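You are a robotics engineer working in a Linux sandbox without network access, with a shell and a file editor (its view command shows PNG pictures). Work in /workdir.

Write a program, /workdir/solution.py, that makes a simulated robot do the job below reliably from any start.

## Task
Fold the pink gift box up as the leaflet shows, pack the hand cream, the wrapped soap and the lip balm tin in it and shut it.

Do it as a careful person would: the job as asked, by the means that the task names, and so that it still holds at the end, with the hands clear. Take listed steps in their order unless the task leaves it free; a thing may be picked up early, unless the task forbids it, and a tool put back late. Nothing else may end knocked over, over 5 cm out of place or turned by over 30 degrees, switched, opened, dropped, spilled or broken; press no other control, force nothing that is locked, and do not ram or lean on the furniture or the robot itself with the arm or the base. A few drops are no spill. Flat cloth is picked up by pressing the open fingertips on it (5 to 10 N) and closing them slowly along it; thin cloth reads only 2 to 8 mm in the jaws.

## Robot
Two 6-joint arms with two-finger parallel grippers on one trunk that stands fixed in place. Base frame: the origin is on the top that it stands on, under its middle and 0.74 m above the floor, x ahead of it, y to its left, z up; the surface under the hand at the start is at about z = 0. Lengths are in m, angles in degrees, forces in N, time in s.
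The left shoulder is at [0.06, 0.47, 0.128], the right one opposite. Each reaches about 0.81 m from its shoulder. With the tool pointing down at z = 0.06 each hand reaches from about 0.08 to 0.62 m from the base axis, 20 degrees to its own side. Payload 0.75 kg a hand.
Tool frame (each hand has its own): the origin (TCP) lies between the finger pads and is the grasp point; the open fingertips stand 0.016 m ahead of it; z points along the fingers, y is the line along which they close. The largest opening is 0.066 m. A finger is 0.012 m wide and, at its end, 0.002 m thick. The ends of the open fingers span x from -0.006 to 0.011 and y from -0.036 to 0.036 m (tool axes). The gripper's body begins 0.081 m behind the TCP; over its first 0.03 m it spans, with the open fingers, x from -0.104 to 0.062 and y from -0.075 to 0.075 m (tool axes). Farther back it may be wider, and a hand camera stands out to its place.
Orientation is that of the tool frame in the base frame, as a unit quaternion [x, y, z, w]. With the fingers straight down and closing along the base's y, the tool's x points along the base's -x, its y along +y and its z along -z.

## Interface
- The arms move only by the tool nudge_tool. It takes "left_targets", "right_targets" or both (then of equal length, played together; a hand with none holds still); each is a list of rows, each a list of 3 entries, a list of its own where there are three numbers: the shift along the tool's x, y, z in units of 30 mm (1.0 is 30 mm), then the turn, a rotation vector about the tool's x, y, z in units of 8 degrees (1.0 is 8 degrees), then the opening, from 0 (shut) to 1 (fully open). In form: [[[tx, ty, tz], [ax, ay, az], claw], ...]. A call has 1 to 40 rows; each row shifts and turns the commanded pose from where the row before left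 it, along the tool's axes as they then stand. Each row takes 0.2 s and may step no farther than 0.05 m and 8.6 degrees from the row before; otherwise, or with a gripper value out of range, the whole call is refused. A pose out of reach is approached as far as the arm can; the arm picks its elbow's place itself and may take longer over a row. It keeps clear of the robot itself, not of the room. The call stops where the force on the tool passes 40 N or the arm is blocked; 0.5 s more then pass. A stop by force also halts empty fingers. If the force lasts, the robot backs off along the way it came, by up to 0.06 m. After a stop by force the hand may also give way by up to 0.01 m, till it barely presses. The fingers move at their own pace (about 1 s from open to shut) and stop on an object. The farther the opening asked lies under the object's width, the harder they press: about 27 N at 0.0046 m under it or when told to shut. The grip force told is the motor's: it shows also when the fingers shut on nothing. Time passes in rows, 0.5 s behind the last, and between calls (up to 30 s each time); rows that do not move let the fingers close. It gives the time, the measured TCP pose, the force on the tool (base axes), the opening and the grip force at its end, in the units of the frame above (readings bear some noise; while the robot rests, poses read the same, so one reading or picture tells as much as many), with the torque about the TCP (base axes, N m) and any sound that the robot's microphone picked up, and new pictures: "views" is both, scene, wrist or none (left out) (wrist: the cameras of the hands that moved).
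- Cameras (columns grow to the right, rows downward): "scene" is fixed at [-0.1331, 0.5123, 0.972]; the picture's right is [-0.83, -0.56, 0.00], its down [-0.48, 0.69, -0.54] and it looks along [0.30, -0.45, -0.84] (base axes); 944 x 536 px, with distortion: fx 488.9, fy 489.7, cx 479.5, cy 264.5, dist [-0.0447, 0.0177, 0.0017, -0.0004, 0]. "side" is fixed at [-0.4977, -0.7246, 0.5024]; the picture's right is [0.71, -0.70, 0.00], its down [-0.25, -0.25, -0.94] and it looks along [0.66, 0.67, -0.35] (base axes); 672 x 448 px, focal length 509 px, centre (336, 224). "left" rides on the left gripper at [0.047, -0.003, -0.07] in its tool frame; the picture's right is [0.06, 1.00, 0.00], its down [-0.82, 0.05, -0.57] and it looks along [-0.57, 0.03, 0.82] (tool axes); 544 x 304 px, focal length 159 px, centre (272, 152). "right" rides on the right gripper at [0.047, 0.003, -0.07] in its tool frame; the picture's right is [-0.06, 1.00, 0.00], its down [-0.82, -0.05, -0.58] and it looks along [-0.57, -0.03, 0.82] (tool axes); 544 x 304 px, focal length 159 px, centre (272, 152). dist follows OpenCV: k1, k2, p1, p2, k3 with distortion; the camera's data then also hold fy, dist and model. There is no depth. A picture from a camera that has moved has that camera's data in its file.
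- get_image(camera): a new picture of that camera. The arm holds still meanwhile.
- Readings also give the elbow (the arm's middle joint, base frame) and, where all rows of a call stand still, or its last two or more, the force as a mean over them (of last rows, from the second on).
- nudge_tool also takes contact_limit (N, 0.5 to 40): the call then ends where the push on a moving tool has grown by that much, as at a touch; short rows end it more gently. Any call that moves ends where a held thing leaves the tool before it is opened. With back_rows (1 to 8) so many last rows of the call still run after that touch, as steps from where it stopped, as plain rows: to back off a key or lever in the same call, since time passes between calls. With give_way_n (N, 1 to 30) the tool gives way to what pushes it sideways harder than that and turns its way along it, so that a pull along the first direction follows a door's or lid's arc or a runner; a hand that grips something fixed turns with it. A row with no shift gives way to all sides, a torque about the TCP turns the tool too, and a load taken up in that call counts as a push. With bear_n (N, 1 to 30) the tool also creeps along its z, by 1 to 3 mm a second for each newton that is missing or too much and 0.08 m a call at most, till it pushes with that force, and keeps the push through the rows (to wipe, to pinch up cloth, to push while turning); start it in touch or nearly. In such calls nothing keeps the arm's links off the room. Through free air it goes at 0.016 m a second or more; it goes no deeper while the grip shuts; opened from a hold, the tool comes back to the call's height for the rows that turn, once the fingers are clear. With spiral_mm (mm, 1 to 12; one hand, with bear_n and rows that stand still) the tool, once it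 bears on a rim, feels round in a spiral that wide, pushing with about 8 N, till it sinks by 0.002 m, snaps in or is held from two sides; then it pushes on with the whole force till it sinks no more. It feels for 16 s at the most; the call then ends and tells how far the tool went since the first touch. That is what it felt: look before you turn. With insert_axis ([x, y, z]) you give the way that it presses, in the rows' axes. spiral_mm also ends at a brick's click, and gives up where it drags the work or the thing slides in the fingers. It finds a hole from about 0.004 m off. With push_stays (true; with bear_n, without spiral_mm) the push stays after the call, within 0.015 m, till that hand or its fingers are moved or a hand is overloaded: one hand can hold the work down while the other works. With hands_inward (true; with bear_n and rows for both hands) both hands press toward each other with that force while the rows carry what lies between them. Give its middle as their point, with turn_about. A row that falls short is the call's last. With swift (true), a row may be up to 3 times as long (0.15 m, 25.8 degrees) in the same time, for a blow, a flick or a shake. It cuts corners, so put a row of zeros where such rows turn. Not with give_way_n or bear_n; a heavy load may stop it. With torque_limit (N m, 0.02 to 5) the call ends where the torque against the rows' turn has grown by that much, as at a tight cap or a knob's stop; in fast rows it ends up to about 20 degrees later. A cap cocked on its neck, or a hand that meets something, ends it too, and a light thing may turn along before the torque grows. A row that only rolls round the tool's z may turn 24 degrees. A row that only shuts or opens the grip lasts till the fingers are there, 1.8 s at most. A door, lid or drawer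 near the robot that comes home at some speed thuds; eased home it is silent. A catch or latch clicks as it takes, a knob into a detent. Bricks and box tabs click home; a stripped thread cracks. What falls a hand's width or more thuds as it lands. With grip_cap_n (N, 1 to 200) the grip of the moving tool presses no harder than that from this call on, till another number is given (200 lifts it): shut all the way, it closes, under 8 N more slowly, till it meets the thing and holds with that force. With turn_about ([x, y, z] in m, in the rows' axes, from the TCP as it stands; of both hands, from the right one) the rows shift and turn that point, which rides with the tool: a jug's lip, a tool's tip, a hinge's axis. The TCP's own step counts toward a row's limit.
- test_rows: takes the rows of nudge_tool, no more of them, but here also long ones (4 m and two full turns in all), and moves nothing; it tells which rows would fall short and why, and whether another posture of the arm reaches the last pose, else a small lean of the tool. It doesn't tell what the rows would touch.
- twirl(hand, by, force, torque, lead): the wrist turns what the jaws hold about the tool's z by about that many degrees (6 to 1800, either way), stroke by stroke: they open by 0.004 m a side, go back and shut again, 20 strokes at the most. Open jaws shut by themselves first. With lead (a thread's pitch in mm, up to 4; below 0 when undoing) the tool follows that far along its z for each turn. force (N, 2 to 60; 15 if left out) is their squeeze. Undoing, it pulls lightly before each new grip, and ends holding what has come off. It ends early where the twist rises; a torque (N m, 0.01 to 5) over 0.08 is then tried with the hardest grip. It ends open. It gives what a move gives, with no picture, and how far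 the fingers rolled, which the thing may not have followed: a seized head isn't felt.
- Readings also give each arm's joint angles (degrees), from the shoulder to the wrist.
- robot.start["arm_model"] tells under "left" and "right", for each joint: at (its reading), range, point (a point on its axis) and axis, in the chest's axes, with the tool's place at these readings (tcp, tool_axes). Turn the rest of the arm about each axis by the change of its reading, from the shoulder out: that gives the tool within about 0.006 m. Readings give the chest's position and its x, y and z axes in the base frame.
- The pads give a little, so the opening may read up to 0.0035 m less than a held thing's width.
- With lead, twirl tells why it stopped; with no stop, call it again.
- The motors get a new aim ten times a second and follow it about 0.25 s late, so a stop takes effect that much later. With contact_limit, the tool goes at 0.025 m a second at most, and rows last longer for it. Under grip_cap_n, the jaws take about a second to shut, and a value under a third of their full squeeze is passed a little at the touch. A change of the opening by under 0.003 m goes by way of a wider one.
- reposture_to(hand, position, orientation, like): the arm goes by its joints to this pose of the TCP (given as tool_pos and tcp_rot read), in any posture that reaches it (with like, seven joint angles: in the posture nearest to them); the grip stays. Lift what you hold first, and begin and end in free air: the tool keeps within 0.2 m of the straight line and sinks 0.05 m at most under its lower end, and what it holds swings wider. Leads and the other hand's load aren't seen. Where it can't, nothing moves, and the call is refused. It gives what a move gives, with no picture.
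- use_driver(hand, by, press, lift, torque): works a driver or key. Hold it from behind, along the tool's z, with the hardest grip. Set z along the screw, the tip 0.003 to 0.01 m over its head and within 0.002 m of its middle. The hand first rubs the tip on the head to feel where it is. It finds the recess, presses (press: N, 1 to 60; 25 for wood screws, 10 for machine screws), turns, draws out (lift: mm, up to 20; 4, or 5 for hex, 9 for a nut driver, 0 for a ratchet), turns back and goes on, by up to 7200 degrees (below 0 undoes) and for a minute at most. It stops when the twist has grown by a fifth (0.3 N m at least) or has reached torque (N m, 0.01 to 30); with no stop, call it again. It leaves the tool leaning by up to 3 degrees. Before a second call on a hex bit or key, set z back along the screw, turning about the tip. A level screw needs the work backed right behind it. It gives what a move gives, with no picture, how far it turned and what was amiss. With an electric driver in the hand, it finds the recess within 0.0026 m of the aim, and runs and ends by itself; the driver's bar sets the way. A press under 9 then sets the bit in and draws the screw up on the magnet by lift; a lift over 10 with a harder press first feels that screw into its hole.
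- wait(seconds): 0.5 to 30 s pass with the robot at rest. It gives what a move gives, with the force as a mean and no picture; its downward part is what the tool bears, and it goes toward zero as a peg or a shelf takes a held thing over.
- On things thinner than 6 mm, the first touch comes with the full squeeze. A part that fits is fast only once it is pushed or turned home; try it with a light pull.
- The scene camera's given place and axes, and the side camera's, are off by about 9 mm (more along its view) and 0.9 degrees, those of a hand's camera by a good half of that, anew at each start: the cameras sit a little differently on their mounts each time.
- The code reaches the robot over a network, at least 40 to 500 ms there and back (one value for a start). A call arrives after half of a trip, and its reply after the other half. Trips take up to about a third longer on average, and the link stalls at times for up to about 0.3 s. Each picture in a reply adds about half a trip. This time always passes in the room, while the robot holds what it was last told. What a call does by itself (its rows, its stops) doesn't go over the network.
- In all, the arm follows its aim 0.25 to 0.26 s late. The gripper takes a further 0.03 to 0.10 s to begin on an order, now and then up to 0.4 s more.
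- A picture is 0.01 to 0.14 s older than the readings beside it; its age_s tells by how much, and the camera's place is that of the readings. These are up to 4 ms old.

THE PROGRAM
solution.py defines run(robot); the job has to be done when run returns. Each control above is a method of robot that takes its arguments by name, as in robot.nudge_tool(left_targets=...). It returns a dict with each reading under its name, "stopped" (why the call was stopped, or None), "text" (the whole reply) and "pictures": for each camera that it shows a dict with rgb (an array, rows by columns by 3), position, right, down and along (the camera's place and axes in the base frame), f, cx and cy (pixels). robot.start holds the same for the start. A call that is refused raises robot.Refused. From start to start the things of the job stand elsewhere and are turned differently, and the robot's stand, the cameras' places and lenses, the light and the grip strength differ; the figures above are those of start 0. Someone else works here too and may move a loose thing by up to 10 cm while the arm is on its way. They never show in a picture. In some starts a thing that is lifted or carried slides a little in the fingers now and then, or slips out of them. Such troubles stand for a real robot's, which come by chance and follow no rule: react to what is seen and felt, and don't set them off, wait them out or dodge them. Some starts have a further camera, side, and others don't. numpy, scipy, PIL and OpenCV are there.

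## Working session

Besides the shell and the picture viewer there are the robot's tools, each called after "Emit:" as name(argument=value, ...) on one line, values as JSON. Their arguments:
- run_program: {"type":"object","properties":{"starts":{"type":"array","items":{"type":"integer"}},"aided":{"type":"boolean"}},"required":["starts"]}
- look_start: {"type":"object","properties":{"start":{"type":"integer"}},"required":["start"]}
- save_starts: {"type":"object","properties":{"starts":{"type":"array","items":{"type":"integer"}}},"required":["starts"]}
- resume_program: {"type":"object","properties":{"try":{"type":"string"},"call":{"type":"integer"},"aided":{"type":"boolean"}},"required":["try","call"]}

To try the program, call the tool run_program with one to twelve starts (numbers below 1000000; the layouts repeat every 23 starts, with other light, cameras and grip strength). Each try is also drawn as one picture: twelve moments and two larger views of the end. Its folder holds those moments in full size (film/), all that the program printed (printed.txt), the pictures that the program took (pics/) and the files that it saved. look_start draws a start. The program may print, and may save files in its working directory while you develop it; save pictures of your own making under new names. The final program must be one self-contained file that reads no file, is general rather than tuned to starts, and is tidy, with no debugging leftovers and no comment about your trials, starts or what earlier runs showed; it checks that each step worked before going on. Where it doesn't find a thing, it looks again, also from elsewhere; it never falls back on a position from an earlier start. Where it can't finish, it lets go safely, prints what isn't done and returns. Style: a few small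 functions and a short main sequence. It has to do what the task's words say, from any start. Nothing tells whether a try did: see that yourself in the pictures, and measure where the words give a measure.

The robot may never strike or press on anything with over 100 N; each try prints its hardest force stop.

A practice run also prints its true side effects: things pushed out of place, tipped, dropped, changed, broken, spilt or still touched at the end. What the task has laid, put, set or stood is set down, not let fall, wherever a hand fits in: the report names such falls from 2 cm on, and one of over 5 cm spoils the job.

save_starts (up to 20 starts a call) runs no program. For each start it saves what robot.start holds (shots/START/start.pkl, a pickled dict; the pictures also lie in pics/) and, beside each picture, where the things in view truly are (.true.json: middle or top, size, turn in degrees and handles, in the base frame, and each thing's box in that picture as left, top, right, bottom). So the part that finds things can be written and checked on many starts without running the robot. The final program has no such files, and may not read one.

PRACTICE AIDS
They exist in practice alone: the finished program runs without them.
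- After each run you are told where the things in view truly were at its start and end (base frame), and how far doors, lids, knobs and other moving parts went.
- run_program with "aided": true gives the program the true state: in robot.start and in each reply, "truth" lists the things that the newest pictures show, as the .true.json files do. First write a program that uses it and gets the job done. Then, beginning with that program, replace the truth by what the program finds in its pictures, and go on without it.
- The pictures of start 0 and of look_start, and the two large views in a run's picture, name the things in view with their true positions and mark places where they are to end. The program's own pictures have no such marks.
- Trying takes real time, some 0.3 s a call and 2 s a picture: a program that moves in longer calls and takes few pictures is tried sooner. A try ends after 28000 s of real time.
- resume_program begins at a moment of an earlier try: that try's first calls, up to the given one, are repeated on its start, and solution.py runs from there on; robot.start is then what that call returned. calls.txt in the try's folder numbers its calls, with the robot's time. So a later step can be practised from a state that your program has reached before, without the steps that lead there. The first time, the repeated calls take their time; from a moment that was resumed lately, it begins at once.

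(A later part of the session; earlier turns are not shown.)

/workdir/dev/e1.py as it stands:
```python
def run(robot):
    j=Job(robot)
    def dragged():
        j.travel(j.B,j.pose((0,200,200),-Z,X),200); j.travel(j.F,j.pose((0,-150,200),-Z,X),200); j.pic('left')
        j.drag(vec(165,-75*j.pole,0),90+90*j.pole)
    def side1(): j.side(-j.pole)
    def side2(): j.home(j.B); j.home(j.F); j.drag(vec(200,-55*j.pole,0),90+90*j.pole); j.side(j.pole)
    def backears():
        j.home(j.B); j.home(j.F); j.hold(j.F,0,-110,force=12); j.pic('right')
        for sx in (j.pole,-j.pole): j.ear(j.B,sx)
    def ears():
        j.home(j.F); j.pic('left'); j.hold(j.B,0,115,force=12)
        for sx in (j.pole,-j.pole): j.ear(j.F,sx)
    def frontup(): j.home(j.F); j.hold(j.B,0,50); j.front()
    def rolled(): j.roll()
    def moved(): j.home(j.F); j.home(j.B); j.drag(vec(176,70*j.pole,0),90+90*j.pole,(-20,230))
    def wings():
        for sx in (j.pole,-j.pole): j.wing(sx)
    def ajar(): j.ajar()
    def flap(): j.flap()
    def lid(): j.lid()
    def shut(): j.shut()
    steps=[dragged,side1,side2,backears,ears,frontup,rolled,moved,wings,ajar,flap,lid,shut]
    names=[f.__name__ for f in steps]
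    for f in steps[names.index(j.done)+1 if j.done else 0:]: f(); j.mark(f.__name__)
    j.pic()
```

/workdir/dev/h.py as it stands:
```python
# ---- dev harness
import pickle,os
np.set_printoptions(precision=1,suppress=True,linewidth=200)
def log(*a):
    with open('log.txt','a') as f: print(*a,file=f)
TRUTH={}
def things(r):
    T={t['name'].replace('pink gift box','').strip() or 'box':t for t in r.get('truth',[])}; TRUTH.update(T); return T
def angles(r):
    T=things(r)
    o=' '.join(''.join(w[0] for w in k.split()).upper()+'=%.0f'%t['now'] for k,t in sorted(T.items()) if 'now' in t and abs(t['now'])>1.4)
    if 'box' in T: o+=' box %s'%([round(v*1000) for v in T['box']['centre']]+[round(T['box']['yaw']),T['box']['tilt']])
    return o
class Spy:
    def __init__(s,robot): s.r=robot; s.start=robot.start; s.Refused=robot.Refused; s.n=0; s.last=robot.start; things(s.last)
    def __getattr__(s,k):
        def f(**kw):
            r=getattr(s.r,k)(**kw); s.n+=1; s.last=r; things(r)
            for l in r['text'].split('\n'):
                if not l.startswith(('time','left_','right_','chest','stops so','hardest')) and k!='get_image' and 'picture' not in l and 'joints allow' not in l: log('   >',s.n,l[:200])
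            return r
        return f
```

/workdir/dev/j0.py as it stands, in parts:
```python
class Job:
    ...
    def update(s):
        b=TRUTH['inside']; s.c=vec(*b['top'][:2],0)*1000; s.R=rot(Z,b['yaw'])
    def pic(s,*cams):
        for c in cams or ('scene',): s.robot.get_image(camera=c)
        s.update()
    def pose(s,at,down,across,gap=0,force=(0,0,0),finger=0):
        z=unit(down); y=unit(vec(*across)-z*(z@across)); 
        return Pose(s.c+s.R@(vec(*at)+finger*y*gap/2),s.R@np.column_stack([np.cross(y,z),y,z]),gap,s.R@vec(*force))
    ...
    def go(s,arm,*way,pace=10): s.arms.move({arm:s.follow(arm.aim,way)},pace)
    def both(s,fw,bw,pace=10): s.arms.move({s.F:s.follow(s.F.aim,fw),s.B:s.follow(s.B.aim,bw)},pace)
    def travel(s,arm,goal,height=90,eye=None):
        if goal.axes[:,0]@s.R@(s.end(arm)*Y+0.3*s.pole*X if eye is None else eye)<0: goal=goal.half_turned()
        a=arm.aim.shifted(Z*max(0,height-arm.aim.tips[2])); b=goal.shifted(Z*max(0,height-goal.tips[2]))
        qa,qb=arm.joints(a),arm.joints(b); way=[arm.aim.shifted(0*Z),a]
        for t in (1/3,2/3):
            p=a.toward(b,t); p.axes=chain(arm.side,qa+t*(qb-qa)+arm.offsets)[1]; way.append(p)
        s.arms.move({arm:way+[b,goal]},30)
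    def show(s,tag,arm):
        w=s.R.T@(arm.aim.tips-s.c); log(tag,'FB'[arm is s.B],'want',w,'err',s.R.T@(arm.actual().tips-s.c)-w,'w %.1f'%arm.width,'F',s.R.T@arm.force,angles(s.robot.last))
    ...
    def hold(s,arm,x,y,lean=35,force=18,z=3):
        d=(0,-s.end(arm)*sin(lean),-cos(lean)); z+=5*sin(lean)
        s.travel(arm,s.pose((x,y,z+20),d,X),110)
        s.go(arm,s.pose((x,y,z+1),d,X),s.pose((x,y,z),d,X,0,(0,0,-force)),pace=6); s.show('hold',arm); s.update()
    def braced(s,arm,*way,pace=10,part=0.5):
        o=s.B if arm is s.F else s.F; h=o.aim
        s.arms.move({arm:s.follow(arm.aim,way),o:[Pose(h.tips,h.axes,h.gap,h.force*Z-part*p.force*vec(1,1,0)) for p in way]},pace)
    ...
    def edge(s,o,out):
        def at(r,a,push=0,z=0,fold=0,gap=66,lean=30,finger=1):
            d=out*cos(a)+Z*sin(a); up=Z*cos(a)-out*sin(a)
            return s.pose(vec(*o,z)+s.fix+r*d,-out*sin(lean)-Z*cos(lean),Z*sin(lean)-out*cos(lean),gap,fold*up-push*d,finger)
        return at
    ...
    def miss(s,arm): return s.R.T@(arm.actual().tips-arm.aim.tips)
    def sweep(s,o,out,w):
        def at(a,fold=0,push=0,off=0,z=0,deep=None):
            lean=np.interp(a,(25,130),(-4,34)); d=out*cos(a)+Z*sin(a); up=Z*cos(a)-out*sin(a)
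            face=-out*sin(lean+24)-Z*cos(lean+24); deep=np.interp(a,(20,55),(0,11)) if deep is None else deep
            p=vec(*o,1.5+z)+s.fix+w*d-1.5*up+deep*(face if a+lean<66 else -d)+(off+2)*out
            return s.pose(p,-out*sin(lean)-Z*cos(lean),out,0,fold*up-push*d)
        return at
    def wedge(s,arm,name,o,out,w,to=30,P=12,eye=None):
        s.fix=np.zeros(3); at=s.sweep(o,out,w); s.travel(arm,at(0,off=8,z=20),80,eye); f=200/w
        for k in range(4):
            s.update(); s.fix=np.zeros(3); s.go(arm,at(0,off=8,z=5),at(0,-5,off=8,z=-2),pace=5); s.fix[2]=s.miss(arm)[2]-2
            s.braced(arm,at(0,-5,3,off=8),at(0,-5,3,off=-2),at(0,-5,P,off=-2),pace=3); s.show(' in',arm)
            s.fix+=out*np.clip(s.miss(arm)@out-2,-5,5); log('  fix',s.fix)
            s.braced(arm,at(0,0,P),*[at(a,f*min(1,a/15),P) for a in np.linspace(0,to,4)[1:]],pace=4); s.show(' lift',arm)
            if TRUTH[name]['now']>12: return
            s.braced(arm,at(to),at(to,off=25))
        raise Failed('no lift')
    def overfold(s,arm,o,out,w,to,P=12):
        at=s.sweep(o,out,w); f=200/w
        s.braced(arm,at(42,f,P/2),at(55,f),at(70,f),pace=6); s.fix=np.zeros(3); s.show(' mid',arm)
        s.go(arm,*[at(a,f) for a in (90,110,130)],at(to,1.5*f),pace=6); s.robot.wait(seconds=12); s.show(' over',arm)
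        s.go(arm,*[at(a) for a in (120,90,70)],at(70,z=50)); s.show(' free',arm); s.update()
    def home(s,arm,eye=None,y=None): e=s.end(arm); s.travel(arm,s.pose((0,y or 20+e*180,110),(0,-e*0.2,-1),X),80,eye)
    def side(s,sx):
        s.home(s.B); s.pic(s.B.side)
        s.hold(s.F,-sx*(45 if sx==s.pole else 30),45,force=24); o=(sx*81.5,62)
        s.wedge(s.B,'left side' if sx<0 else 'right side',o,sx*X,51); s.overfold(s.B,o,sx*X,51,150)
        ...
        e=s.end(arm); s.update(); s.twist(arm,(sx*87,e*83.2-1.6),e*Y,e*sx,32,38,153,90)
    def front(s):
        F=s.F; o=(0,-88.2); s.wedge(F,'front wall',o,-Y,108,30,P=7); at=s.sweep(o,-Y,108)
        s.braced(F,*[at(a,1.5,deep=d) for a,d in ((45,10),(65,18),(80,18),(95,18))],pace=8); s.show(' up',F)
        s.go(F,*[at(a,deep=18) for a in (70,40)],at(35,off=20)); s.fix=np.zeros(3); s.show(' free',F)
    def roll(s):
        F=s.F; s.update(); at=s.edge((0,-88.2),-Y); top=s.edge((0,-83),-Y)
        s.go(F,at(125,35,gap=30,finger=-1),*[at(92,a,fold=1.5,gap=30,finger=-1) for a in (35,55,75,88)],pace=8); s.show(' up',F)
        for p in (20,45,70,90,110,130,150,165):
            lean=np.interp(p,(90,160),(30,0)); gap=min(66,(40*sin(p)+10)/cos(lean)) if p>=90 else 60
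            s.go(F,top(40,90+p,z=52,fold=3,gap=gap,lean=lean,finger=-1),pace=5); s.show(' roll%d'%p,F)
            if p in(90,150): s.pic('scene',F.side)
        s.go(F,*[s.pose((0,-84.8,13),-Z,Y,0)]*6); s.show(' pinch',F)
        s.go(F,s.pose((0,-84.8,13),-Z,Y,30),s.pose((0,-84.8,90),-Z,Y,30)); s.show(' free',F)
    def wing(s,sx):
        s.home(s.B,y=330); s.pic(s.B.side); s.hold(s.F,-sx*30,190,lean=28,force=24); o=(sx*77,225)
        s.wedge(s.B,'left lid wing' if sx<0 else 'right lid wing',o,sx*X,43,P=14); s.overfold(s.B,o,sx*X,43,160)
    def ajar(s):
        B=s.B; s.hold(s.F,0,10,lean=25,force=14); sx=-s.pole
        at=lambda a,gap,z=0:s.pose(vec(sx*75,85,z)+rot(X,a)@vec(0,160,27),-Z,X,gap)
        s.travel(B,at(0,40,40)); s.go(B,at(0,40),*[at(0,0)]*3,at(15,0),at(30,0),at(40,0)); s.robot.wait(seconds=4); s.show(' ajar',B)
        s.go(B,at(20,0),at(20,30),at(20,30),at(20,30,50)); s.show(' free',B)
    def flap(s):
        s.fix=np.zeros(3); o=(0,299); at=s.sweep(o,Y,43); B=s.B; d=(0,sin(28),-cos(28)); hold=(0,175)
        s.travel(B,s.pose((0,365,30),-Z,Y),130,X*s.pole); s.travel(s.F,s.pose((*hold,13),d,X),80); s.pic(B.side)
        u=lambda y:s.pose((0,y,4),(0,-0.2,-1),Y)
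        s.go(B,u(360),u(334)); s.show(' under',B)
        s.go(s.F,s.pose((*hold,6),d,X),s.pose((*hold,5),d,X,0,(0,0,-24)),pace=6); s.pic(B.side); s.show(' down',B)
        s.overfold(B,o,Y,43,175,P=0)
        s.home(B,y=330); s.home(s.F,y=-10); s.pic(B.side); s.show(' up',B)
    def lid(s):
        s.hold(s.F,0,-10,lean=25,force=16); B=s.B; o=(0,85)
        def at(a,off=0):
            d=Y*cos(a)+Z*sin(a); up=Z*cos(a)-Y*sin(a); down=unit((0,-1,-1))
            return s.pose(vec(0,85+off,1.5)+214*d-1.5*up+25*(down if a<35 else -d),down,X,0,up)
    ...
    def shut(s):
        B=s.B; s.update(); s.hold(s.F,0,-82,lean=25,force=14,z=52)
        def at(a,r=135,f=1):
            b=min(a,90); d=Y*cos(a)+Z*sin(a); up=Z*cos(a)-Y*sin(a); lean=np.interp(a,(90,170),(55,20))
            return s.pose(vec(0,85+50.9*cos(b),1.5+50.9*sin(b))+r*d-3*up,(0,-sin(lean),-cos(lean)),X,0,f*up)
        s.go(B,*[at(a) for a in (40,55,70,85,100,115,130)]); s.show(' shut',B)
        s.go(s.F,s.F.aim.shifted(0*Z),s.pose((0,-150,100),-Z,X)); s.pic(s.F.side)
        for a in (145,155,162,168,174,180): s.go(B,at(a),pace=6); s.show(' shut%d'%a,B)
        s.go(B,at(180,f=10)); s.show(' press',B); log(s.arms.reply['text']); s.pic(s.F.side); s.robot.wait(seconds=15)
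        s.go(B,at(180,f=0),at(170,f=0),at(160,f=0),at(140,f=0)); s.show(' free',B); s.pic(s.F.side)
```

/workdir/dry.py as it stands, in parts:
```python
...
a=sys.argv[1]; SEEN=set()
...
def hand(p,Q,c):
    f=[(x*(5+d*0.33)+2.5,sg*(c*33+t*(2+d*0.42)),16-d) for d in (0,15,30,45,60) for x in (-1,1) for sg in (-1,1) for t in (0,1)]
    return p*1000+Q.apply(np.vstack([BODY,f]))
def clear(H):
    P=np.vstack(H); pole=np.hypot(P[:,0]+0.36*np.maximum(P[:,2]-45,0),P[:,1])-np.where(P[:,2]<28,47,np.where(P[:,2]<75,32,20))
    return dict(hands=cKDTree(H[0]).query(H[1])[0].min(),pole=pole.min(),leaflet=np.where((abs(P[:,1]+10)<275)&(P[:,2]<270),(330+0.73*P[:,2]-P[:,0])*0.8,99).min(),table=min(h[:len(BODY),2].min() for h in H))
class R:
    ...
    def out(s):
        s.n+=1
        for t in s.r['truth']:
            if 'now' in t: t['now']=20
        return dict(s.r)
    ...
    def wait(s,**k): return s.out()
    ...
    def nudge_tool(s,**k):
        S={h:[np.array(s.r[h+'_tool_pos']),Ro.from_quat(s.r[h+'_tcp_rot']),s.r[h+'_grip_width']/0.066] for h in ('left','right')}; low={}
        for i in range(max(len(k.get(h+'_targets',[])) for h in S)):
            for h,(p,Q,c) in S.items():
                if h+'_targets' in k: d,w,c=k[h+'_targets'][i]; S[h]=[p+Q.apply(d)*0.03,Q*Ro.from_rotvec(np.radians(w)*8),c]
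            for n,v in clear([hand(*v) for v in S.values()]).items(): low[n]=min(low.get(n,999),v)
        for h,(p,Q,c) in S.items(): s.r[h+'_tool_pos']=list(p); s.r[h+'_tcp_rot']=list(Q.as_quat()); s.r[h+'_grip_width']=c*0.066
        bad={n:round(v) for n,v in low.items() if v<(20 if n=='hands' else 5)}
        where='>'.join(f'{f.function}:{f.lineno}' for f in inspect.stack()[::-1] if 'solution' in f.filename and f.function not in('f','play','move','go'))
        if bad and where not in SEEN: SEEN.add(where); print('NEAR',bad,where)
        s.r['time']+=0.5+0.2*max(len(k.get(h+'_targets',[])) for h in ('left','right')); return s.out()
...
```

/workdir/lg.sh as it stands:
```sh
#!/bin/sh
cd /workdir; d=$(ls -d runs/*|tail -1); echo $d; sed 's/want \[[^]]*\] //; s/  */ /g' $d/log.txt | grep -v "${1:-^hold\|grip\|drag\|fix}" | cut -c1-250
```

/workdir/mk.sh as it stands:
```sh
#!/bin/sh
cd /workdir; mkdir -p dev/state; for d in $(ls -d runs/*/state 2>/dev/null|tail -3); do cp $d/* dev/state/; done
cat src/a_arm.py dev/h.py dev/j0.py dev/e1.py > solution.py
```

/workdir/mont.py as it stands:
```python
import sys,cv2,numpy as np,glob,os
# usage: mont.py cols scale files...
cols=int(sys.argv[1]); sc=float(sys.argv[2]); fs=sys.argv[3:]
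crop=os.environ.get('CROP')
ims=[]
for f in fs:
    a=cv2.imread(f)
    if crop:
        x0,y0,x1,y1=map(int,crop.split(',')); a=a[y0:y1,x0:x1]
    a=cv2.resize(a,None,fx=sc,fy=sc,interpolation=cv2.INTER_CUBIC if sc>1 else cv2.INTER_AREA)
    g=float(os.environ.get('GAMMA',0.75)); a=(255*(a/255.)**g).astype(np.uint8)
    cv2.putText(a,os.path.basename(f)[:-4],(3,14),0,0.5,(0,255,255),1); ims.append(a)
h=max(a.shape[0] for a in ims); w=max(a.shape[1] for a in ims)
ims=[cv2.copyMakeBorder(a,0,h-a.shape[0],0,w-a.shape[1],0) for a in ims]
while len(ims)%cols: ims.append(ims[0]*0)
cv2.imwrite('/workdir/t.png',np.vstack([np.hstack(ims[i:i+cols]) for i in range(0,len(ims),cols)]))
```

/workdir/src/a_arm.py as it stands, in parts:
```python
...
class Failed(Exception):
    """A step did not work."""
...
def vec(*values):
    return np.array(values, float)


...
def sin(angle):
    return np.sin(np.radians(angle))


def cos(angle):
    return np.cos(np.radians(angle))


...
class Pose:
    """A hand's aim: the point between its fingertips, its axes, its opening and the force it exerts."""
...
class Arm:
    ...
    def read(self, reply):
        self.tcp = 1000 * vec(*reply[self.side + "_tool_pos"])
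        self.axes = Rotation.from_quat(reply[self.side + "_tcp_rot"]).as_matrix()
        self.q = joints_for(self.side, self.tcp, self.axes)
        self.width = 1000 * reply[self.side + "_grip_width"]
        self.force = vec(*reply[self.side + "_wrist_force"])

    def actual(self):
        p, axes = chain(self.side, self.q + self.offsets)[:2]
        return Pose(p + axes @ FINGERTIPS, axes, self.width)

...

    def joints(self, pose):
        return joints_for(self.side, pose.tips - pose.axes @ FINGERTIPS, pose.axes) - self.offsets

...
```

```bash
cd /workdir && python - <<'E'
s=open('dry.py').read()
s=s.replace("            for n,v in clear([hand(*v) for v in S.values()]).items(): low[n]=min(low.get(n,999),v)",
"""            H=[hand(*v) for v in S.values()]
            for n,v in clear(H).items():
                if n=='hands' and v<low.get(n,999): pt=H[1][cKDTree(H[0]).query(H[1])[0].argmin()]; info=[Q.inv().apply(pt-p*1000).round() for p,Q,c in S.values()]
                low[n]=min(low.get(n,999),v)""").replace("print('NEAR',bad,where)","print('NEAR',bad,where,*(info if 'hands' in bad else []))")
open('dry.py','w').write(s)
E
python dry.py dragged; python -c "
import pickle
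print(pickle.load(open('/workdir/dev/state/dragged.rep','rb'))[1]['inside'])"
```

```text
NEAR {'hands': 16} run:430>side1:411>side:348>wedge:330>travel:288 [-46.  90. -99.] [-40.  75. -91.]
NEAR {'hands': 14} run:430>side1:411>side:348>wedge:332 [-39.  89. -89.] [ -40.   75. -101.]
NEAR {'hands': 4, 'leaflet': -1} run:430>side1:411>side:348>wedge:333>braced:298 [-40.  79. -92.] [ -40.   75. -101.]
NEAR {'hands': 3} run:430>side1:411>side:348>wedge:335>braced:298 [-40.  78. -92.] [ -40.   75. -101.]
NEAR {'hands': 6} run:430>side1:411>side:348>overfold:341>braced:298 [-45.  77. -99.] [-40.  75. -81.]
NEAR {'hands': 15} run:430>side1:411>side:348>overfold:342 [ -54.   81. -109.] [-40.  61. -81.]
NEAR {'hands': 6} run:430>wings:423>wing:374>hold:294>travel:288 [-104.   -4.  -80.] [-104.  -23.  -85.]
NEAR {'hands': 10} run:430>wings:423>wing:375>wedge:330>travel:288 [-48. -80. -95.] [-40. -75. -81.]
NEAR {'hands': 5} run:430>wings:423>wing:375>wedge:332 [-41. -80. -81.] [-40. -75. -81.]
NEAR {'hands': 4} run:430>wings:423>wing:375>wedge:333>braced:298 [-43. -75. -84.] [ -40.  -75. -101.]
NEAR {'hands': 4} run:430>wings:423>wing:375>wedge:335>braced:298 [-40. -72. -89.] [-40. -75. -81.]
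NEAR {'hands': 11} run:430>wings:423>wing:375>overfold:341>braced:298 [ -48.  -70. -106.] [-40. -75. -81.]
NEAR {'hands': 18} run:430>wings:423>wing:375>overfold:342 [ -54.  -86. -112.] [-40. -61. -81.]
NEAR {'hands': 6} run:430>ajar:424>ajar:377>hold:294>travel:288 [-42.  73. -96.] [ -40.   75. -101.]
NEAR {'hands': 4} run:430>shut:427>shut:403 [ -94.  -20. -136.] [-78.  11. -85.]
NEAR {'hands': 2} run:430>shut:427>shut:404 [-65.  10. -96.] [ -78.  -23. -135.]
NEAR {'hands': 1} run:430>shut:427>shut:405 [ -40.   -0. -134.] [-104.  -12. -122.]
dry ok 168 calls 421 s
{'name': 'pink gift box inside', 'top': [0.167, -0.075, 0.003], 'size': [0.136, 0.136], 'yaw': -179.0}
```

```bash
cd /workdir && python - <<'E'
s=open('dev/j0.py').read()
s=s.replace("            return s.pose(p,-out*sin(lean)-Z*cos(lean),out,0,fold*up-push*d)","            k=abs(out[0]); return s.pose(p,-out*sin(lean)-Z*cos(lean)-0.21*k*Y,out+0.09*k*Y*(a<45),0,fold*up-push*d)")
s=s.replace("s.hold(s.F,-sx*(45 if sx==s.pole else 30),45,force=24); o=(sx*81.5,62)","s.hold(s.F,-sx*(45 if sx==s.pole else 35),45,force=24); o=(sx*81.5,64)")
s=s.replace("o=(sx*77,225)","o=(sx*77,230)").replace("s.hold(s.F,-sx*30,190,lean=28","s.hold(s.F,-sx*38,190,lean=28").replace("s.home(s.B,y=330)","s.home(s.B,y=350)")
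s=s.replace("B=s.B; s.hold(s.F,0,10,lean=25,force=14)","B=s.B; s.home(B,y=350); s.hold(s.F,0,10,lean=25,force=14)")
s=s.replace("s.pose((0,-150,100),-Z,X)","s.pose((-60*s.pole,-200,130),-Z,X)")
open('dev/j0.py','w').write(s)
E
./mk.sh; python dry.py dragged
```

```text
NEAR {'hands': 18, 'leaflet': -1} run:430>side1:411>side:348>wedge:333>braced:298 [-47.  90. -73.] [-40.  75. -81.]
NEAR {'hands': 17} run:430>side1:411>side:348>wedge:335>braced:298 [-49.  89. -77.] [-40.  75. -81.]
NEAR {'hands': 20, 'leaflet': 3} run:430>wings:423>wing:375>wedge:333>braced:298 [-55.  81. -69.] [-40.  75. -81.]
NEAR {'hands': 18} run:430>wings:423>wing:375>wedge:335>braced:298 [-56.  81. -75.] [-40.  75. -81.]
dry ok 169 calls 424 s
```

Emit:
resume_program(try="043_start5", call=10, aided=true)

```text
start 5: the program crashed; ended at 134 s after 41 calls; force stops 0; side effects: gift is still touched; picture: runs/052_start5/film.png
truly, at the start (base frame, m): pink gift box middle [0.166, -0.078, 0.002], turned -175.0 degrees; hand cream middle [0.233, 0.257, 0.019], turned -99.0 degrees; pink gift box inside top [0.166, -0.079, 0.003], turned -175.0 degrees; wrapped soap middle [0.16, 0.268, 0.019], turned -99.0 degrees; lip balm tin middle [0.085, 0.28, 0.019], turned -99.0 degrees; pink gift box left front ear middle [0.264, 0.043, 0.002], turned to -0.0 degrees (shut 90.0, open 0.0); pink gift box left side middle [0.273, -0.069, 0.002], turned to -0.0 degrees (shut 90.0, open 0.0); gift box leaflet middle [0.501, 0.029, 0.133], turned -83.0 degrees; pink gift box front wall middle [0.157, 0.034, 0.002], turned to -0.0 degrees (shut 90.0, open 0.0); pink gift box wall top middle [0.155, 0.063, 0.002], turned to -0.0 degrees (shut 90.0, open 0.0); pink gift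 box inner wall middle [0.153, 0.091, 0.002], turned to -0.0 degrees (shut 90.0, open 0.0); pink gift box left back ear middle [0.282, -0.181, 0.002], turned to 0.0 degrees (shut 90.0, open 0.0); pink gift box back wall middle [0.175, -0.19, 0.002], turned to -0.0 degrees (shut 90.0, open 0.0); pink gift box right front ear middle [0.05, 0.026, 0.002], turned to -0.0 degrees (shut 90.0, open 0.0); pink gift box right side middle [0.059, -0.086, 0.002], turned to -0.0 degrees (shut 90.0, open 0.0); gift goods board middle [0.158, 0.268, 0.005], turned -99.0 degrees
truly, at the end (base frame, m): pink gift box middle [0.199, -0.048, 0.002], turned 179.0 degrees; hand cream middle [0.233, 0.257, 0.019], turned -99.0 degrees; pink gift box inside top [0.199, -0.05, 0.003], turned 179.0 degrees; wrapped soap middle [0.16, 0.268, 0.019], turned -99.0 degrees; lip balm tin middle [0.085, 0.28, 0.019], turned -99.0 degrees; pink gift box left side middle [0.305, -0.049, 0.006], turned to 11.0 degrees (shut 90.0, open 0.0); pink gift box right back ear middle [0.09, -0.159, 0.002], turned to 0.1 degrees (shut 90.0, open 0.0); pink gift box back wall middle [0.197, -0.16, 0.002], turned to 0.2 degrees (shut 90.0, open 0.0); pink gift box right side middle [0.091, -0.047, 0.002], turned to 0.0 degrees (shut 90.0, open 0.0); pink gift box left back ear middle [0.304, -0.161, 0.006], turned to 0.0 degrees (shut 90.0, open 0.0); pink gift box front wall middle [0.2, 0.064, 0.002], turned to 0.0 degrees (shut 90.0, open 0.0); pink gift box left front ear middle [0.306, 0.063, 0.006], turned to 0.0 degrees (shut 90.0, open 0.0); pink gift box right lid wing middle [0.099, -0.27, 0.002], turned to 0.2 degrees (shut 90.0, open 0.0); pink gift box lid middle [0.196, -0.267, 0.002], turned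 to -0.2 degrees (shut 90.0, open 0.0); pink gift box wall top middle [0.2, 0.093, 0.002], turned to 0.3 degrees (shut 90.0, open 0.0); pink gift box right front ear middle [0.093, 0.066, 0.002], turned to 0.0 degrees (shut 90.0, open 0.0)
truly, parts that move: pink gift box left front ear turns from 90 (shut) to 0 (open) degrees: -0 at the start, -0 to -0 on the way, 0 at the end; pink gift box left side turns from 90 (shut) to 0 (open) degrees: -0 at the start, -0 to 27.3 on the way, 11 at the end; pink gift box front wall turns from 90 (shut) to 0 (open) degrees: -0 at the start, -0 to -0 on the way, 0 at the end; pink gift box wall top turns from 90 (shut) to 0 (open) degrees: -0 at the start, -0 to 0.3 on the way, 0.3 at the end; pink gift box inner wall turns from 90 (shut) to 0 (open) degrees: -0 at the start, -0 to -0 on the way, -0 at the end; pink gift box left back ear turns from 90 (shut) to 0 (open) degrees: 0 at the start, 0 to 0.1 on the way, 0 at the end; pink gift box back wall turns from 90 (shut) to 0 (open) degrees: -0 at the start, -0.1 to 0.2 on the way, 0.2 at the end; pink gift box right front ear turns from 90 (shut) to 0 (open) degrees: -0 at the start, -0 to -0 on the way, 0 at the end
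Traceback (most recent call last):
  File "solution.py", line 430, in run
    for f in steps[names.index(j.done)+1 if j.done else 0:]: f(); j.mark(f.__name__)
                                                             ~^^
  File "solution.py", line 412, in side2
    def side2(): j.home(j.B); j.home(j.F); j.drag(vec(200,-55*j.pole,0),90+90*j.pole); j.side(j.pole)
                                                                                       ~~~~~~^^^^^^^^
  File "solution.py", line 348, in side
    s.wedge(s.B,'left side' if sx<0 else 'right side',o,sx*X,51); s.overfold(s.B,o,sx*X,51,150)
    ~~~~~~~^^^^^^^^^^^^^^^^^^^^^^^^^^^^^^^^^^^^^^^^^^^^^^^^^^^^^
  File "solution.py", line 338, in wedge
    raise Failed('no lift')
<run_path>.Failed: no lift
```

```bash
cd /workdir && ./lg.sh 'hold\|grip\|twist\|free' | sed '/MARK/!s/ \(LBE\|LFE\|RBE\|RFE\)=[-0-9]*//g; s/box.*//' 
```

```text
runs/052_start5
 in B err [-1.3 2.3 0.1] w 0.0 F [-18. -2.7 1.4] 
 fix [0.7 0. 3.3]
 lift B err [-0.6 2.4 0.4] w 0.0 F [-14.4 1.3 -0.5] LS=27 
 mid B err [ 3.5 -0.3 0. ] w 0.0 F [ 2. 2.6 -0.1] LS=11 
 over B err [ 2.5 2.2 -2.2] w 0.0 F [-0.4 -1. 1.8] LS=11 
MARK side1 call 22 t 63.1 LS=11 
drag miss [-33. -17.] -1.0
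drag miss [0. 1.] 1.0
drag F err [ 0.2 -1.3 0.1] w 0.1 F [-1.6 -0. -1.4] 
 in B err [2.4 3.2 1.4] w 0.0 F [15.2 4.6 -2.3] LS=11 RS=2 
 fix [0.4 0. 3. ]
 lift B err [-13.3 2.5 -0.8] w 0.0 F [-1.2 -0.7 -1.7] LS=11 
 in B err [1.5 2.9 0.9] w 0.0 F [13.4 3.5 -1.2] LS=11 
 fix [-0.5 0. 3. ]
 lift B err [-14.5 2.7 -0.7] w 0.0 F [ 0.7 -0.5 -1.6] LS=11 
 in B err [1.5 2.7 1.4] w 0.0 F [13.3 1.2 -2.4] LS=11 
 fix [-0.5 0. 2.9]
 lift B err [-13.9 3.3 -1.2] w 0.0 F [ 0.7 0.7 -2. ] LS=11 
 in B err [1.8 3. 0.4] w 0.0 F [14.6 1.9 0.1] LS=11 
 fix [-0.2 0. 3.1]
 lift B err [-13.5 2.3 0.3] w 0.0 F [ 0.7 -0.3 -2. ] LS=11 
```

```bash
cd /workdir && cat > dev/ed.py <<'E'
class Ed:
    def __init__(s,f): s.f=f; s.t=open(f).read()
    def __enter__(s): return s
    def __exit__(s,*a):
        if not a[0]: open(s.f,'w').write(s.t)
    def sub(s,a,b):
        assert a in s.t,a
        s.t=s.t.replace(a,b)
    def span(s,a,b,new):
        i=s.t.index(a); j=s.t.index(b,i+1) if b else len(s.t); s.t=s.t[:i]+new+s.t[j:]
E
python - <<'E'
from dev.ed import Ed
with Ed('dev/j0.py') as e:
  e.span("    def sweep(","    def home(",'''    def sweep(s,o,out,w):
        def at(a,fold=0,push=0,off=0,z=0,deep=11):
            lean=np.interp(a,(45,130),(0,34)) if deep else -4; d=out*cos(a)+Z*sin(a); up=Z*cos(a)-out*sin(a)
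            face=-out*sin(lean+24)-Z*cos(lean+24)
            p=vec(*o,1.5+z)+w*d-1.5*up+deep*(face if a+lean<66 else -d)+(off+2)*out
            k=abs(out[0]); return s.pose(p,-out*sin(lean)-Z*cos(lean)-0.21*k*Y,out+0.09*k*Y*(deep==0),0,fold*up-push*d)
        return at
    def wedge(s,arm,name,o,out,w,to=45,P=12,eye=None):
        e=s.sweep(o,out,w); at=lambda *a,**k:e(*a,deep=0,**k); s.travel(arm,at(0,off=8,z=20),80,eye); f=200/w
        for k in range(4):
            s.update(); s.go(arm,at(0,off=8,z=5),at(0,-6,off=8),pace=5); s.show(' dn',arm)
            s.braced(arm,at(0,-6,3,off=8),at(0,-6,3,off=-1),at(0,-6,P,off=-1),pace=3); s.show(' in',arm)
            s.braced(arm,at(0,0,P,-1),*[at(a,f*min(1,a/15),P,-1) for a in np.linspace(0,to,5)[1:]],pace=4); s.show(' lift',arm)
            s.braced(arm,at(to),at(to-10,off=15),at(10,off=12)); s.show(' free',arm)
            if TRUTH[name]['now']>8: return
        raise Failed('no lift')
    def overfold(s,arm,o,out,w,to):
        s.update(); at=s.sweep(o,out,w); f=160/w
        s.go(arm,*[at(a,f) for a in (17,30,45,65,90,110,130)],at(to,2*f),pace=6); s.robot.wait(seconds=12); s.show(' over',arm)
        s.go(arm,*[at(a) for a in (120,90,70)],at(70,z=50)); s.show(' free',arm); s.update()
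''')
  e.span("    def front(","    def roll(",'''    def front(s):
        F=s.F; o=(0,-88.2); s.wedge(F,'front wall',o,-Y,108,45,P=7); at=s.sweep(o,-Y,108)
        s.go(F,*[at(a,1.5,deep=18) for a in (11,25,45,65,80,95)],pace=8); s.show(' up',F)
        s.go(F,*[at(a,deep=18) for a in (70,40)],at(35,off=20)); s.show(' free',F)
''')
  e.sub("43,175,P=0","43,175")
with Ed('dev/e1.py') as e:
  e.sub("    for f in steps[","    try:\n      for f in steps["); e.sub("    j.pic()","    except Failed as e: log('FAILED',e)\n    j.pic()")
E
./mk.sh; python dry.py dragged
```

```text
dry ok 169 calls 440 s
```

Emit:
resume_program(try="043_start5", call=10, aided=true)

```text
start 5: the program ran to its end; ended at 533 s after 147 calls; force stops 0; side effects: gift is still touched; picture: runs/053_start5/film.png
truly, at the start (base frame, m): pink gift box middle [0.166, -0.078, 0.002], turned -175.0 degrees; hand cream middle [0.233, 0.257, 0.019], turned -99.0 degrees; pink gift box inside top [0.166, -0.079, 0.003], turned -175.0 degrees; wrapped soap middle [0.16, 0.268, 0.019], turned -99.0 degrees; lip balm tin middle [0.085, 0.28, 0.019], turned -99.0 degrees; pink gift box left front ear middle [0.264, 0.043, 0.002], turned to -0.0 degrees (shut 90.0, open 0.0); pink gift box left side middle [0.273, -0.069, 0.002], turned to -0.0 degrees (shut 90.0, open 0.0); gift box leaflet middle [0.501, 0.029, 0.133], turned -83.0 degrees; pink gift box front wall middle [0.157, 0.034, 0.002], turned to -0.0 degrees (shut 90.0, open 0.0); pink gift box wall top middle [0.155, 0.063, 0.002], turned to -0.0 degrees (shut 90.0, open 0.0); pink gift box inner wall middle [0.153, 0.091, 0.002], turned to -0.0 degrees (shut 90.0, open 0.0); pink gift box left back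 ear middle [0.282, -0.181, 0.002], turned to 0.0 degrees (shut 90.0, open 0.0); pink gift box back wall middle [0.175, -0.19, 0.002], turned to -0.0 degrees (shut 90.0, open 0.0); pink gift box right front ear middle [0.05, 0.026, 0.002], turned to -0.0 degrees (shut 90.0, open 0.0); pink gift box right side middle [0.059, -0.086, 0.002], turned to -0.0 degrees (shut 90.0, open 0.0); gift goods board middle [0.158, 0.268, 0.005], turned -99.0 degrees
truly, at the end (base frame, m): pink gift box middle [0.175, 0.087, 0.001], turned -180.0 degrees; hand cream middle [0.233, 0.257, 0.019], turned -99.0 degrees; pink gift box inside top [0.175, 0.085, 0.003], turned -180.0 degrees; wrapped soap middle [0.16, 0.268, 0.019], turned -99.0 degrees; lip balm tin middle [0.085, 0.28, 0.019], turned -99.0 degrees; pink gift box left side middle [0.258, 0.087, 0.027], turned to 87.2 degrees (shut 90.0, open 0.0); pink gift box right side middle [0.092, 0.086, 0.027], turned to 87.3 degrees (shut 90.0, open 0.0); pink gift box inner wall middle [0.175, 0.181, 0.054], turned to 62.8 degrees (shut 90.0, open 0.0); pink gift box left front ear middle [0.228, 0.171, 0.028], turned to 88.2 degrees (shut 90.0, open 0.0); pink gift box front wall middle [0.175, 0.19, 0.021], turned to 49.4 degrees (shut 90.0, open 0.0); pink gift box right front ear middle [0.121, 0.171, 0.028], turned to 88.3 degrees (shut 90.0, open 0.0); pink gift box wall top middle [0.175, 0.206, 0.044], turned to 51.6 degrees (shut 90.0, open 0.0); pink gift box left back ear middle [0.229, 0.004, 0.028], turned to 90.4 degrees (shut 90.0, open 0.0); pink gift box right back ear middle [0.121, 0.004, 0.028], turned to 90.7 degrees (shut 90.0, open 0.0); pink gift box lid middle [0.175, -0.132, 0.014], turned to -3.3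 degrees (shut 90.0, open 0.0); pink gift box right lid wing middle [0.102, -0.134, 0.033], turned to 100.3 degrees (shut 90.0, open 0.0)
truly, parts that move: pink gift box left front ear turns from 90 (shut) to 0 (open) degrees: -0 at the start, -27.9 to 153.2 on the way, 88.2 at the end; pink gift box left side turns from 90 (shut) to 0 (open) degrees: -0 at the start, -0 to 146.6 on the way, 87.2 at the end; pink gift box front wall turns from 90 (shut) to 0 (open) degrees: -0 at the start, -0.1 to 90.6 on the way, 49.4 at the end; pink gift box wall top turns from 90 (shut) to 0 (open) degrees: -0 at the start, -0.5 to 97 on the way, 51.6 at the end; pink gift box inner wall turns from 90 (shut) to 0 (open) degrees: -0 at the start, -0.2 to 110.4 on the way, 62.8 at the end; pink gift box left back ear turns from 90 (shut) to 0 (open) degrees: 0 at the start, -27.9 to 153.1 on the way, 90.4 at the end; pink gift box back wall turns from 90 (shut) to 0 (open) degrees: -0 at the start, -0.3 to 36.3 on the way, 7.4 at the end; pink gift box right front ear turns from 90 (shut) to 0 (open) degrees: -0 at the start, -27.9 to 154.6 on the way, 88.3 at the end
```

```bash
cd /workdir && ./lg.sh 'hold\|grip\|twist\|free\| roll[0-9]' | sed '/MARK/!s/ \(LBE\|LFE\|RBE\|RFE\)=[-0-9]*//g; s/box.*//; s/ w 0.[01]//' 
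```

```text
runs/053_start5
 dn B err [-0.3 2.5 3.4] F [ 2.2 4.4 19.9] 
 in B err [-0.3 2. 3.2] F [-18.2 -3.8 6.1] 
 lift B err [0.2 1.8 1.8] F [-13.3 -2.5 4. ] LS=44 
 over B err [-4. 0.1 4.8] F [-9.1 2. 14.9] LS=147 
MARK side1 call 22 t 66.6 LBE=-13 LFE=-13 LS=87 
drag miss [-34. -17.] 0.0
drag miss [0. 0.] 1.0
drag F err [-0.4 -1. -0. ] F [ 0.1 -0.4 -2.1] 
 dn B err [1. 1.6 2.9] F [ 0.2 3.7 23.7] LS=87 
 in B err [4.7 1.6 3.1] F [16. 5.2 19.6] LS=87 
 lift B err [-0.3 1.4 2. ] F [11. 0.9 3.3] LS=87 RS=47 
 over B err [3.4 0.9 4.5] F [ 8.9 4.8 15.6] LS=87 RS=146 
MARK side2 call 42 t 130.9 LBE=-13 LFE=-13 LS=87 RBE=-13 RS=87 
MARK backears call 57 t 193.4 LBE=91 LFE=-13 LS=87 RBE=91 RFE=-13 RS=87 
MARK ears call 71 t 255.3 LBE=91 LFE=91 LS=88 RBE=91 RFE=92 
 dn F err [ 2.5 -1.2 0.9] F [ 1.2 -1.6 18.7] LS=88 RS=88 
 in F err [1.9 0. 1.2] F [ 1.8 -13.9 2.3] LS=88 RS=88 
 lift F err [ 1.6 2.6 -1.3] F [ 2. -7.3 1.4] FW=34 IW=11 LS=88 RS=88 WT=12 
 up F err [1. 0.3 1.4] F [-0.4 -1.9 1.5] FW=79 IW=20 LS=88 RS=88 WT=16 
MARK frontup call 81 t 291.4 FW=30 IW=12 LBE=91 LFE=91 LS=88 RBE=91 RFE=92 RS=88 WT=8 
 up F err [ 0.9 -0.2 -1. ] w 30.2 F [ 1.7 -4.5 -0.3] FW=80 IW=15 LS=88 RS=88 WT=12 
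 pinch F err [ 0.5 -1. 6. ] w 8.1 F [-0.3 -1.3 1.4] FW=90 IW=110 LS=88 RS=88 WT=70 
MARK rolled call 96 t 313.9 FW=90 IW=109 LBE=91 LFE=90 LS=88 RBE=91 RS=88 WT=70 
drag miss [ 29. -125.] 2.0
drag miss [ 7. -12.] 0.0
drag miss [0. 1.] 0.0
drag F err [ 0.7 -0.9 -2.4] w 0.2 F [-0.6 0.1 -1.7] FW=50 IW=63 LS=87 RS=88 WT=52 
MARK moved call 106 t 344.1 FW=50 IW=63 LBE=91 LFE=88 LS=87 RS=88 WT=52 
 dn B err [1.7 2.2 2.6] F [-1.8 7.7 27.4] IW=63 LS=87 RS=88 
 in B err [7.4 2.4 2.9] F [20.3 6.9 29.5] IW=63 LS=87 RS=88 
 lift B err [ 1.2 3.7 -0.5] F [12.9 -0. 1.9] IW=63 LS=87 RLW=40 RS=87 
 over B err [ 1.8 1.3 -1.1] F [ 4.1 -1. 5.6] IW=63 LS=87 RLW=168 RS=87 
 dn B err [-0.2 2.9 3.3] F [ 3.3 6.5 22.4] IW=63 LS=87 RLW=100 RS=87 
 in B err [-2.1 2.8 3.3] F [-19.6 -1.7 8.9] IW=63 LS=87 RLW=100 RS=87 
 lift B err [0.6 3.9 1.7] F [-15.5 -0.1 5.3] IW=63 LLW=44 LS=87 RLW=100 RS=87 
 over B err [-0.8 1.6 -1.4] F [-5.2 -1.9 6.2] IW=63 LLW=172 LS=87 RLW=100 RS=87 
MARK wings call 130 t 430.5 IW=63 LBE=90 LFE=88 LLW=103 LS=87 RBE=91 RLW=100 RS=87 
 ajar B err [-0.8 5.2 -3.7] w 2.0 F [ 1.8 6.4 -2.2] BW=36 FW=50 IW=63 LLW=90 LS=87 L=3 RS=87 
MARK ajar call 137 t 458.3 BW=9 FW=50 IW=63 LBE=90 LFE=88 LLW=91 LS=87 L=-2 RBE=91 RS=87 WT=52 
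 under B err [ 1. 2.2 -1.4] F [0.2 2.7 0.6] BW=8 IW=63 LLW=91 LS=87 L=-2 RLW=100 RS=87 
 down B err [ 0.2 1.4 -1.7] F [0.1 1.9 0.5] BW=9 IW=63 LLW=91 LS=87 RLW=100 RS=87 
 over B err [ 2.5 5.8 -1.4] F [ 2.5 10.4 14.4] BW=9 IW=63 LLW=91 LS=87 RLW=100 RS=87 
 up B err [0.2 1.2 1.4] F [ 0.6 -0.2 -1.8] FW=49 IW=63 LLW=91 LS=87 RS=87 WT=52 
MARK flap call 149 t 501.7 FW=49 IW=63 LBE=90 LFE=88 LLW=91 LS=87 RBE=91 RS=87 WT=52 
 lid B err [ 1.1 2.7 -1.9] F [ 0.9 2.3 -0.8] BW=7 FW=49 IW=63 LS=87 RLW=100 RS=87 WT=52 
MARK lid call 156 t 532.5 FW=49 IW=63 LBE=90 LFE=88 LS=87 L=-3 RBE=91 RFE=88 RLW=100 RS=87 WT=52 
FAILED the left hand can't reach [175. 167. 110.] with joints [-62. -17. 41. -16. 43. 37.]
```

```bash
cd /workdir && ls runs/053_start5/pics/*.png | tail -6; python mont.py 3 0.9 $(ls runs/053_start5/pics/*right.png|tail -3) $(ls runs/053_start5/film/*|tail -3); grep "roll[0-9]\|pinch" runs/053_start5/log.txt runs/048_start5/log.txt| sed 's/want \[[^]]*\] //; s/  */ /g; s/ \(LBE\|LFE\|RBE\|RFE\|LS\|RS\)=[-0-9]*//g; s/box.*//; s/^[^:]*://'; tail -12 runs/053_start5/log.txt | grep -o "^ *[A-Za-z]* \|box.*" | tr '\n' ' '
```

```text
runs/053_start5/pics/156_right.png
runs/053_start5/pics/179_right.png
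runs/053_start5/pics/182_right.png
runs/053_start5/pics/189_right.png
runs/053_start5/pics/197_scene.png
runs/053_start5/pics/198_scene.png
 roll20 F err [0.6 0.8 1.6] w 60.0 F [ 1.6 -3.9 1.2] FW=90 IW=18 WT=15 
 roll45 F err [ 0.7 -1.2 0.1] w 60.0 F [ 0.9 -5.2 2.2] FW=91 IW=28 WT=28 
 roll70 F err [ 0.7 -1.3 -0.6] w 60.0 F [ 0.5 -4.4 3.5] FW=91 IW=28 WT=52 
 roll90 F err [ 1.1 -0.3 0.3] w 58.4 F [-1.3 -0.1 3.7] FW=90 IW=28 WT=69 
 roll110 F err [ 1.1 -1.3 0.6] w 51.3 F [ 0.7 -2.5 2.7] FW=89 IW=28 WT=88 
 roll130 F err [ 0.3 -0.6 1.5] w 41.4 F [ 0.2 -2.4 3.2] FW=88 IW=36 WT=97 
 roll150 F err [ 0.4 -1.6 0.7] w 30.9 F [ 1.9 -2.9 0.9] FW=89 IW=58 WT=96 
 roll165 F err [0.8 3.6 3.5] w 22.5 F [0.9 3.1 2.2] FW=89 IW=63 WT=96 
 pinch F err [ 0.5 -1. 6. ] w 8.1 F [-0.3 -1.3 1.4] FW=90 IW=110 WT=70 
 roll20 F err [ 2.3 0.2 -2.5] w 59.4 F [ 1.4 -6.5 2. ] FW=91 IW=13 WT=21 
 roll45 F err [ 2.2 -1.8 -4.4] w 59.4 F [ 1.2 -5.1 2.1] FW=91 IW=13 WT=45 
 roll70 F err [ 2. -1.6 -2.9] w 59.7 F [ 0.7 -4.4 1.9] FW=90 IW=12 WT=68 
 roll90 F err [ 1.9 -0.3 -3.2] w 57.5 F [ 0.7 -0.3 4.6] FW=91 IW=11 WT=86 
 roll110 F err [ 1.4 -0.5 -2.2] w 51.5 F [ 1.3 -1.5 4.4] FW=89 IW=18 WT=98 
 roll130 F err [ 1.3 -0.6 -2. ] w 40.3 F [ 0.2 -1.6 4.2] FW=90 IW=38 WT=98 
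 roll150 F err [ 1.6 -0.8 -1.6] w 28.8 F [ 1.2 -1.9 3. ] FW=89 IW=58 WT=98 
 roll165 F err [1.4 3.6 0.7] w 23.3 F [-0.1 5.5 1.2] FW=89 IW=63 WT=96 
 pinch F err [ 1.4 -1.1 3.3] w 8.3 F [-0.5 -2.3 3.1] FW=90 IW=110 WT=71 
MARK  box [175, 77, 1, -180, 0]  under  box [175, 83, 10, 180, 6]  down  box [175, 83, 15, -180, 9]  over  box [175, 84, 15, -180, 9]  free  box [175, 85, 15, -180, 9]  up  box [175, 86, 2, -180, 0] MARK  box [175, 86, 2, -180, 0] hold  box [175, 85, 2, -180, 0]  lid  box [175, 86, 1, -180, 0]  free  box [175, 87, 1, -180, 0] MARK  box [175, 87, 1, -180, 0] FAILED  
```

View /workdir/t.png

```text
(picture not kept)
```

```bash
cd /workdir && python - <<'E'
from dev.ed import Ed
with Ed('src/a_arm.py') as e:
  e.sub('''    def joints(self, pose):''','''    def settle(self):
        """Take the height at which a pressing hand has come to rest for its aim, and tell the difference."""
        rise = self.actual().tips[2] - self.aim.tips[2]
        self.aim = Pose(self.aim.tips + rise * Z, self.aim.axes, self.aim.gap, self.aim.force)
        self.wanted = self.joints(self.aim)
        return rise

    def joints(self, pose):''')
with Ed('dev/j0.py') as e:
  e.span("    def wedge(","    def overfold(",'''    def wedge(s,arm,name,o,out,w,to=45,P=12,eye=None):
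        e=s.sweep(o,out,w); s.travel(arm,e(0,off=8,z=20,deep=0),80,eye); f=200/w
        for k in range(4):
            s.update(); z=1; at=lambda *a,**k:e(*a,deep=0,z=z,**k)
            s.go(arm,e(0,off=7,z=7,deep=0),at(0,-5,off=7),pace=5); s.show(' dn',arm); z+=arm.settle()
            if out[1]>0:
                h=s.F.aim; d=s.R@out; s.both([Pose(h.tips,h.axes,0,-8*Z),Pose(h.tips+9*d,h.axes,0,-8*Z+7*d),Pose(h.tips+8*d,h.axes,0,h.force+4*d)],[at(0,-9,off=7)]*3,pace=3); s.show(' slid',s.F); off=7
            else:
                s.braced(arm,at(0,-9,4,off=7),at(0,-9,4,off=-1),pace=3); off=-1
            s.braced(arm,at(0,-9,P,off),pace=3); s.show(' in',arm)
            s.braced(arm,at(0,0,P,off),*[at(a,f*min(1,a/15),P,off) for a in np.linspace(0,to,5)[1:]],pace=4); s.show(' lift',arm)
            s.braced(arm,at(to,off=off),at(to-10,off=off+15),at(10,off=off+12)); s.pic(arm.side); s.show(' free',arm)
            if TRUTH[name]['now']>8 or name=='lid flap': return
        raise Failed('no lift')
''')
  e.span("    def front(","    def wing(",'''    def front(s):
        F=s.F; o=(0,-88.2); s.wedge(F,'front wall',o,-Y,108,45,P=7); at=s.sweep(o,-Y,108)
        s.go(F,*[at(a,1.5,deep=18) for a in (11,25,45,65,80,90)],pace=8); s.show(' up',F)
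    def roll(s):
        F=s.F; s.update(); top=s.edge((0,-83),-Y); way=[]
        for p in (20,45,70,90,110,130,150,165):
            lean=np.interp(p,(90,160),(30,0)); gap=min(66,(40*sin(p)+10)/cos(lean))
            way.append(top(40,90+p,z=52,fold=3,gap=gap,lean=lean,finger=-1))
        s.go(F,*way,pace=5); s.show(' rolled',F)
        s.go(F,*[s.pose((0,-84.8,17),-Z,Y,0)]*4); s.show(' pinch',F)
        for k in range(3): s.go(F,*[s.pose((0,-84.8,14),-Z,Y,(0,0,7)[k],-18*Z)]*5); s.show(' push',F)
        s.go(F,s.pose((0,-84.8,14),-Z,Y,7),*[s.pose((0,-84.8,14),-Z,Y,30)]*2,s.pose((0,-84.8,70),-Z,Y,30)); s.show(' off',F)
        s.go(F,*[s.pose((0,-84.8,65),-Z,Y,0)]*3,s.pose((0,-84,54),-Z,Y,0),s.pose((0,-84,54),-Z,Y,0,-15*Z),pace=5); s.show(' top',F)
        s.go(F,s.pose((0,-84,54),-Z,Y,0),s.pose((0,-84.8,90),-Z,Y,0)); s.show(' off',F)
''')
  e.span("    def ajar(","        def at(a,off=0):\n            d=Y*cos",'''    def flap(s):
        s.home(s.B,y=350); s.pic(s.B.side); s.hold(s.F,0,180,lean=28,force=24); o=(0,299)
        s.wedge(s.B,'lid flap',o,Y,43,P=14); s.overfold(s.B,o,Y,43,170); s.pic(s.B.side,'scene'); s.show(' flap',s.B)
    def lid(s):
        s.hold(s.F,0,-10,lean=25,force=16); B=s.B; o=(0,85)
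        s.wedge(B,'back wall',o,Y,215.5,45,P=6); s.update()
''')
  e.sub("s.hold(s.F,0,-82,lean=25,force=14,z=52)","s.hold(s.F,0,-83,lean=15,force=14,z=52)")
with Ed('dev/e1.py') as e:
  e.sub("    def ajar(): j.ajar()\n",""); e.sub("wings,ajar,","wings,"); e.sub("176,70*","176,66*")
E
./mk.sh; python dry.py ears
```

```text
NEAR {'hands': 16} run:432>flap:426>flap:389>wedge:346>braced:305 [-120.  -13.  -87.] [ 25.  75. -81.]
NEAR {'hands': 16} run:432>flap:426>flap:389>wedge:347>braced:305 [-120.  -13.  -87.] [ 25.  75. -81.]
NEAR {'hands': 8} run:432>flap:426>flap:389>overfold:352 [-111.   -1.  -80.] [ 12.  75. -81.]
NEAR {'hands': 17} run:432>flap:426>flap:389>overfold:353 [-120.  -14.  -89.] [ 25.  75. -81.]
NEAR {'hands': 15} run:432>lid:427>lid:391>hold:301>travel:295 [-118.  -16.  -81.] [ 25.  75. -81.]
NEAR {'hands': 3} run:432>shut:428>shut:403 [-101.   -0. -110.] [-3. -0. 16.]
NEAR {'hands': 1} run:432>shut:428>shut:404 [-104.  -10.  -85.] [-2.  2. 16.]
NEAR {'hands': 20} run:432>shut:428>shut:405 [-102.  -43. -135.] [-104.  -23.  -85.]
NEAR {'hands': 18} run:432>shut:428>shut:407 [ -93.  -41. -137.] [-104.  -23.  -85.]
dry ok 107 calls 515 s
```

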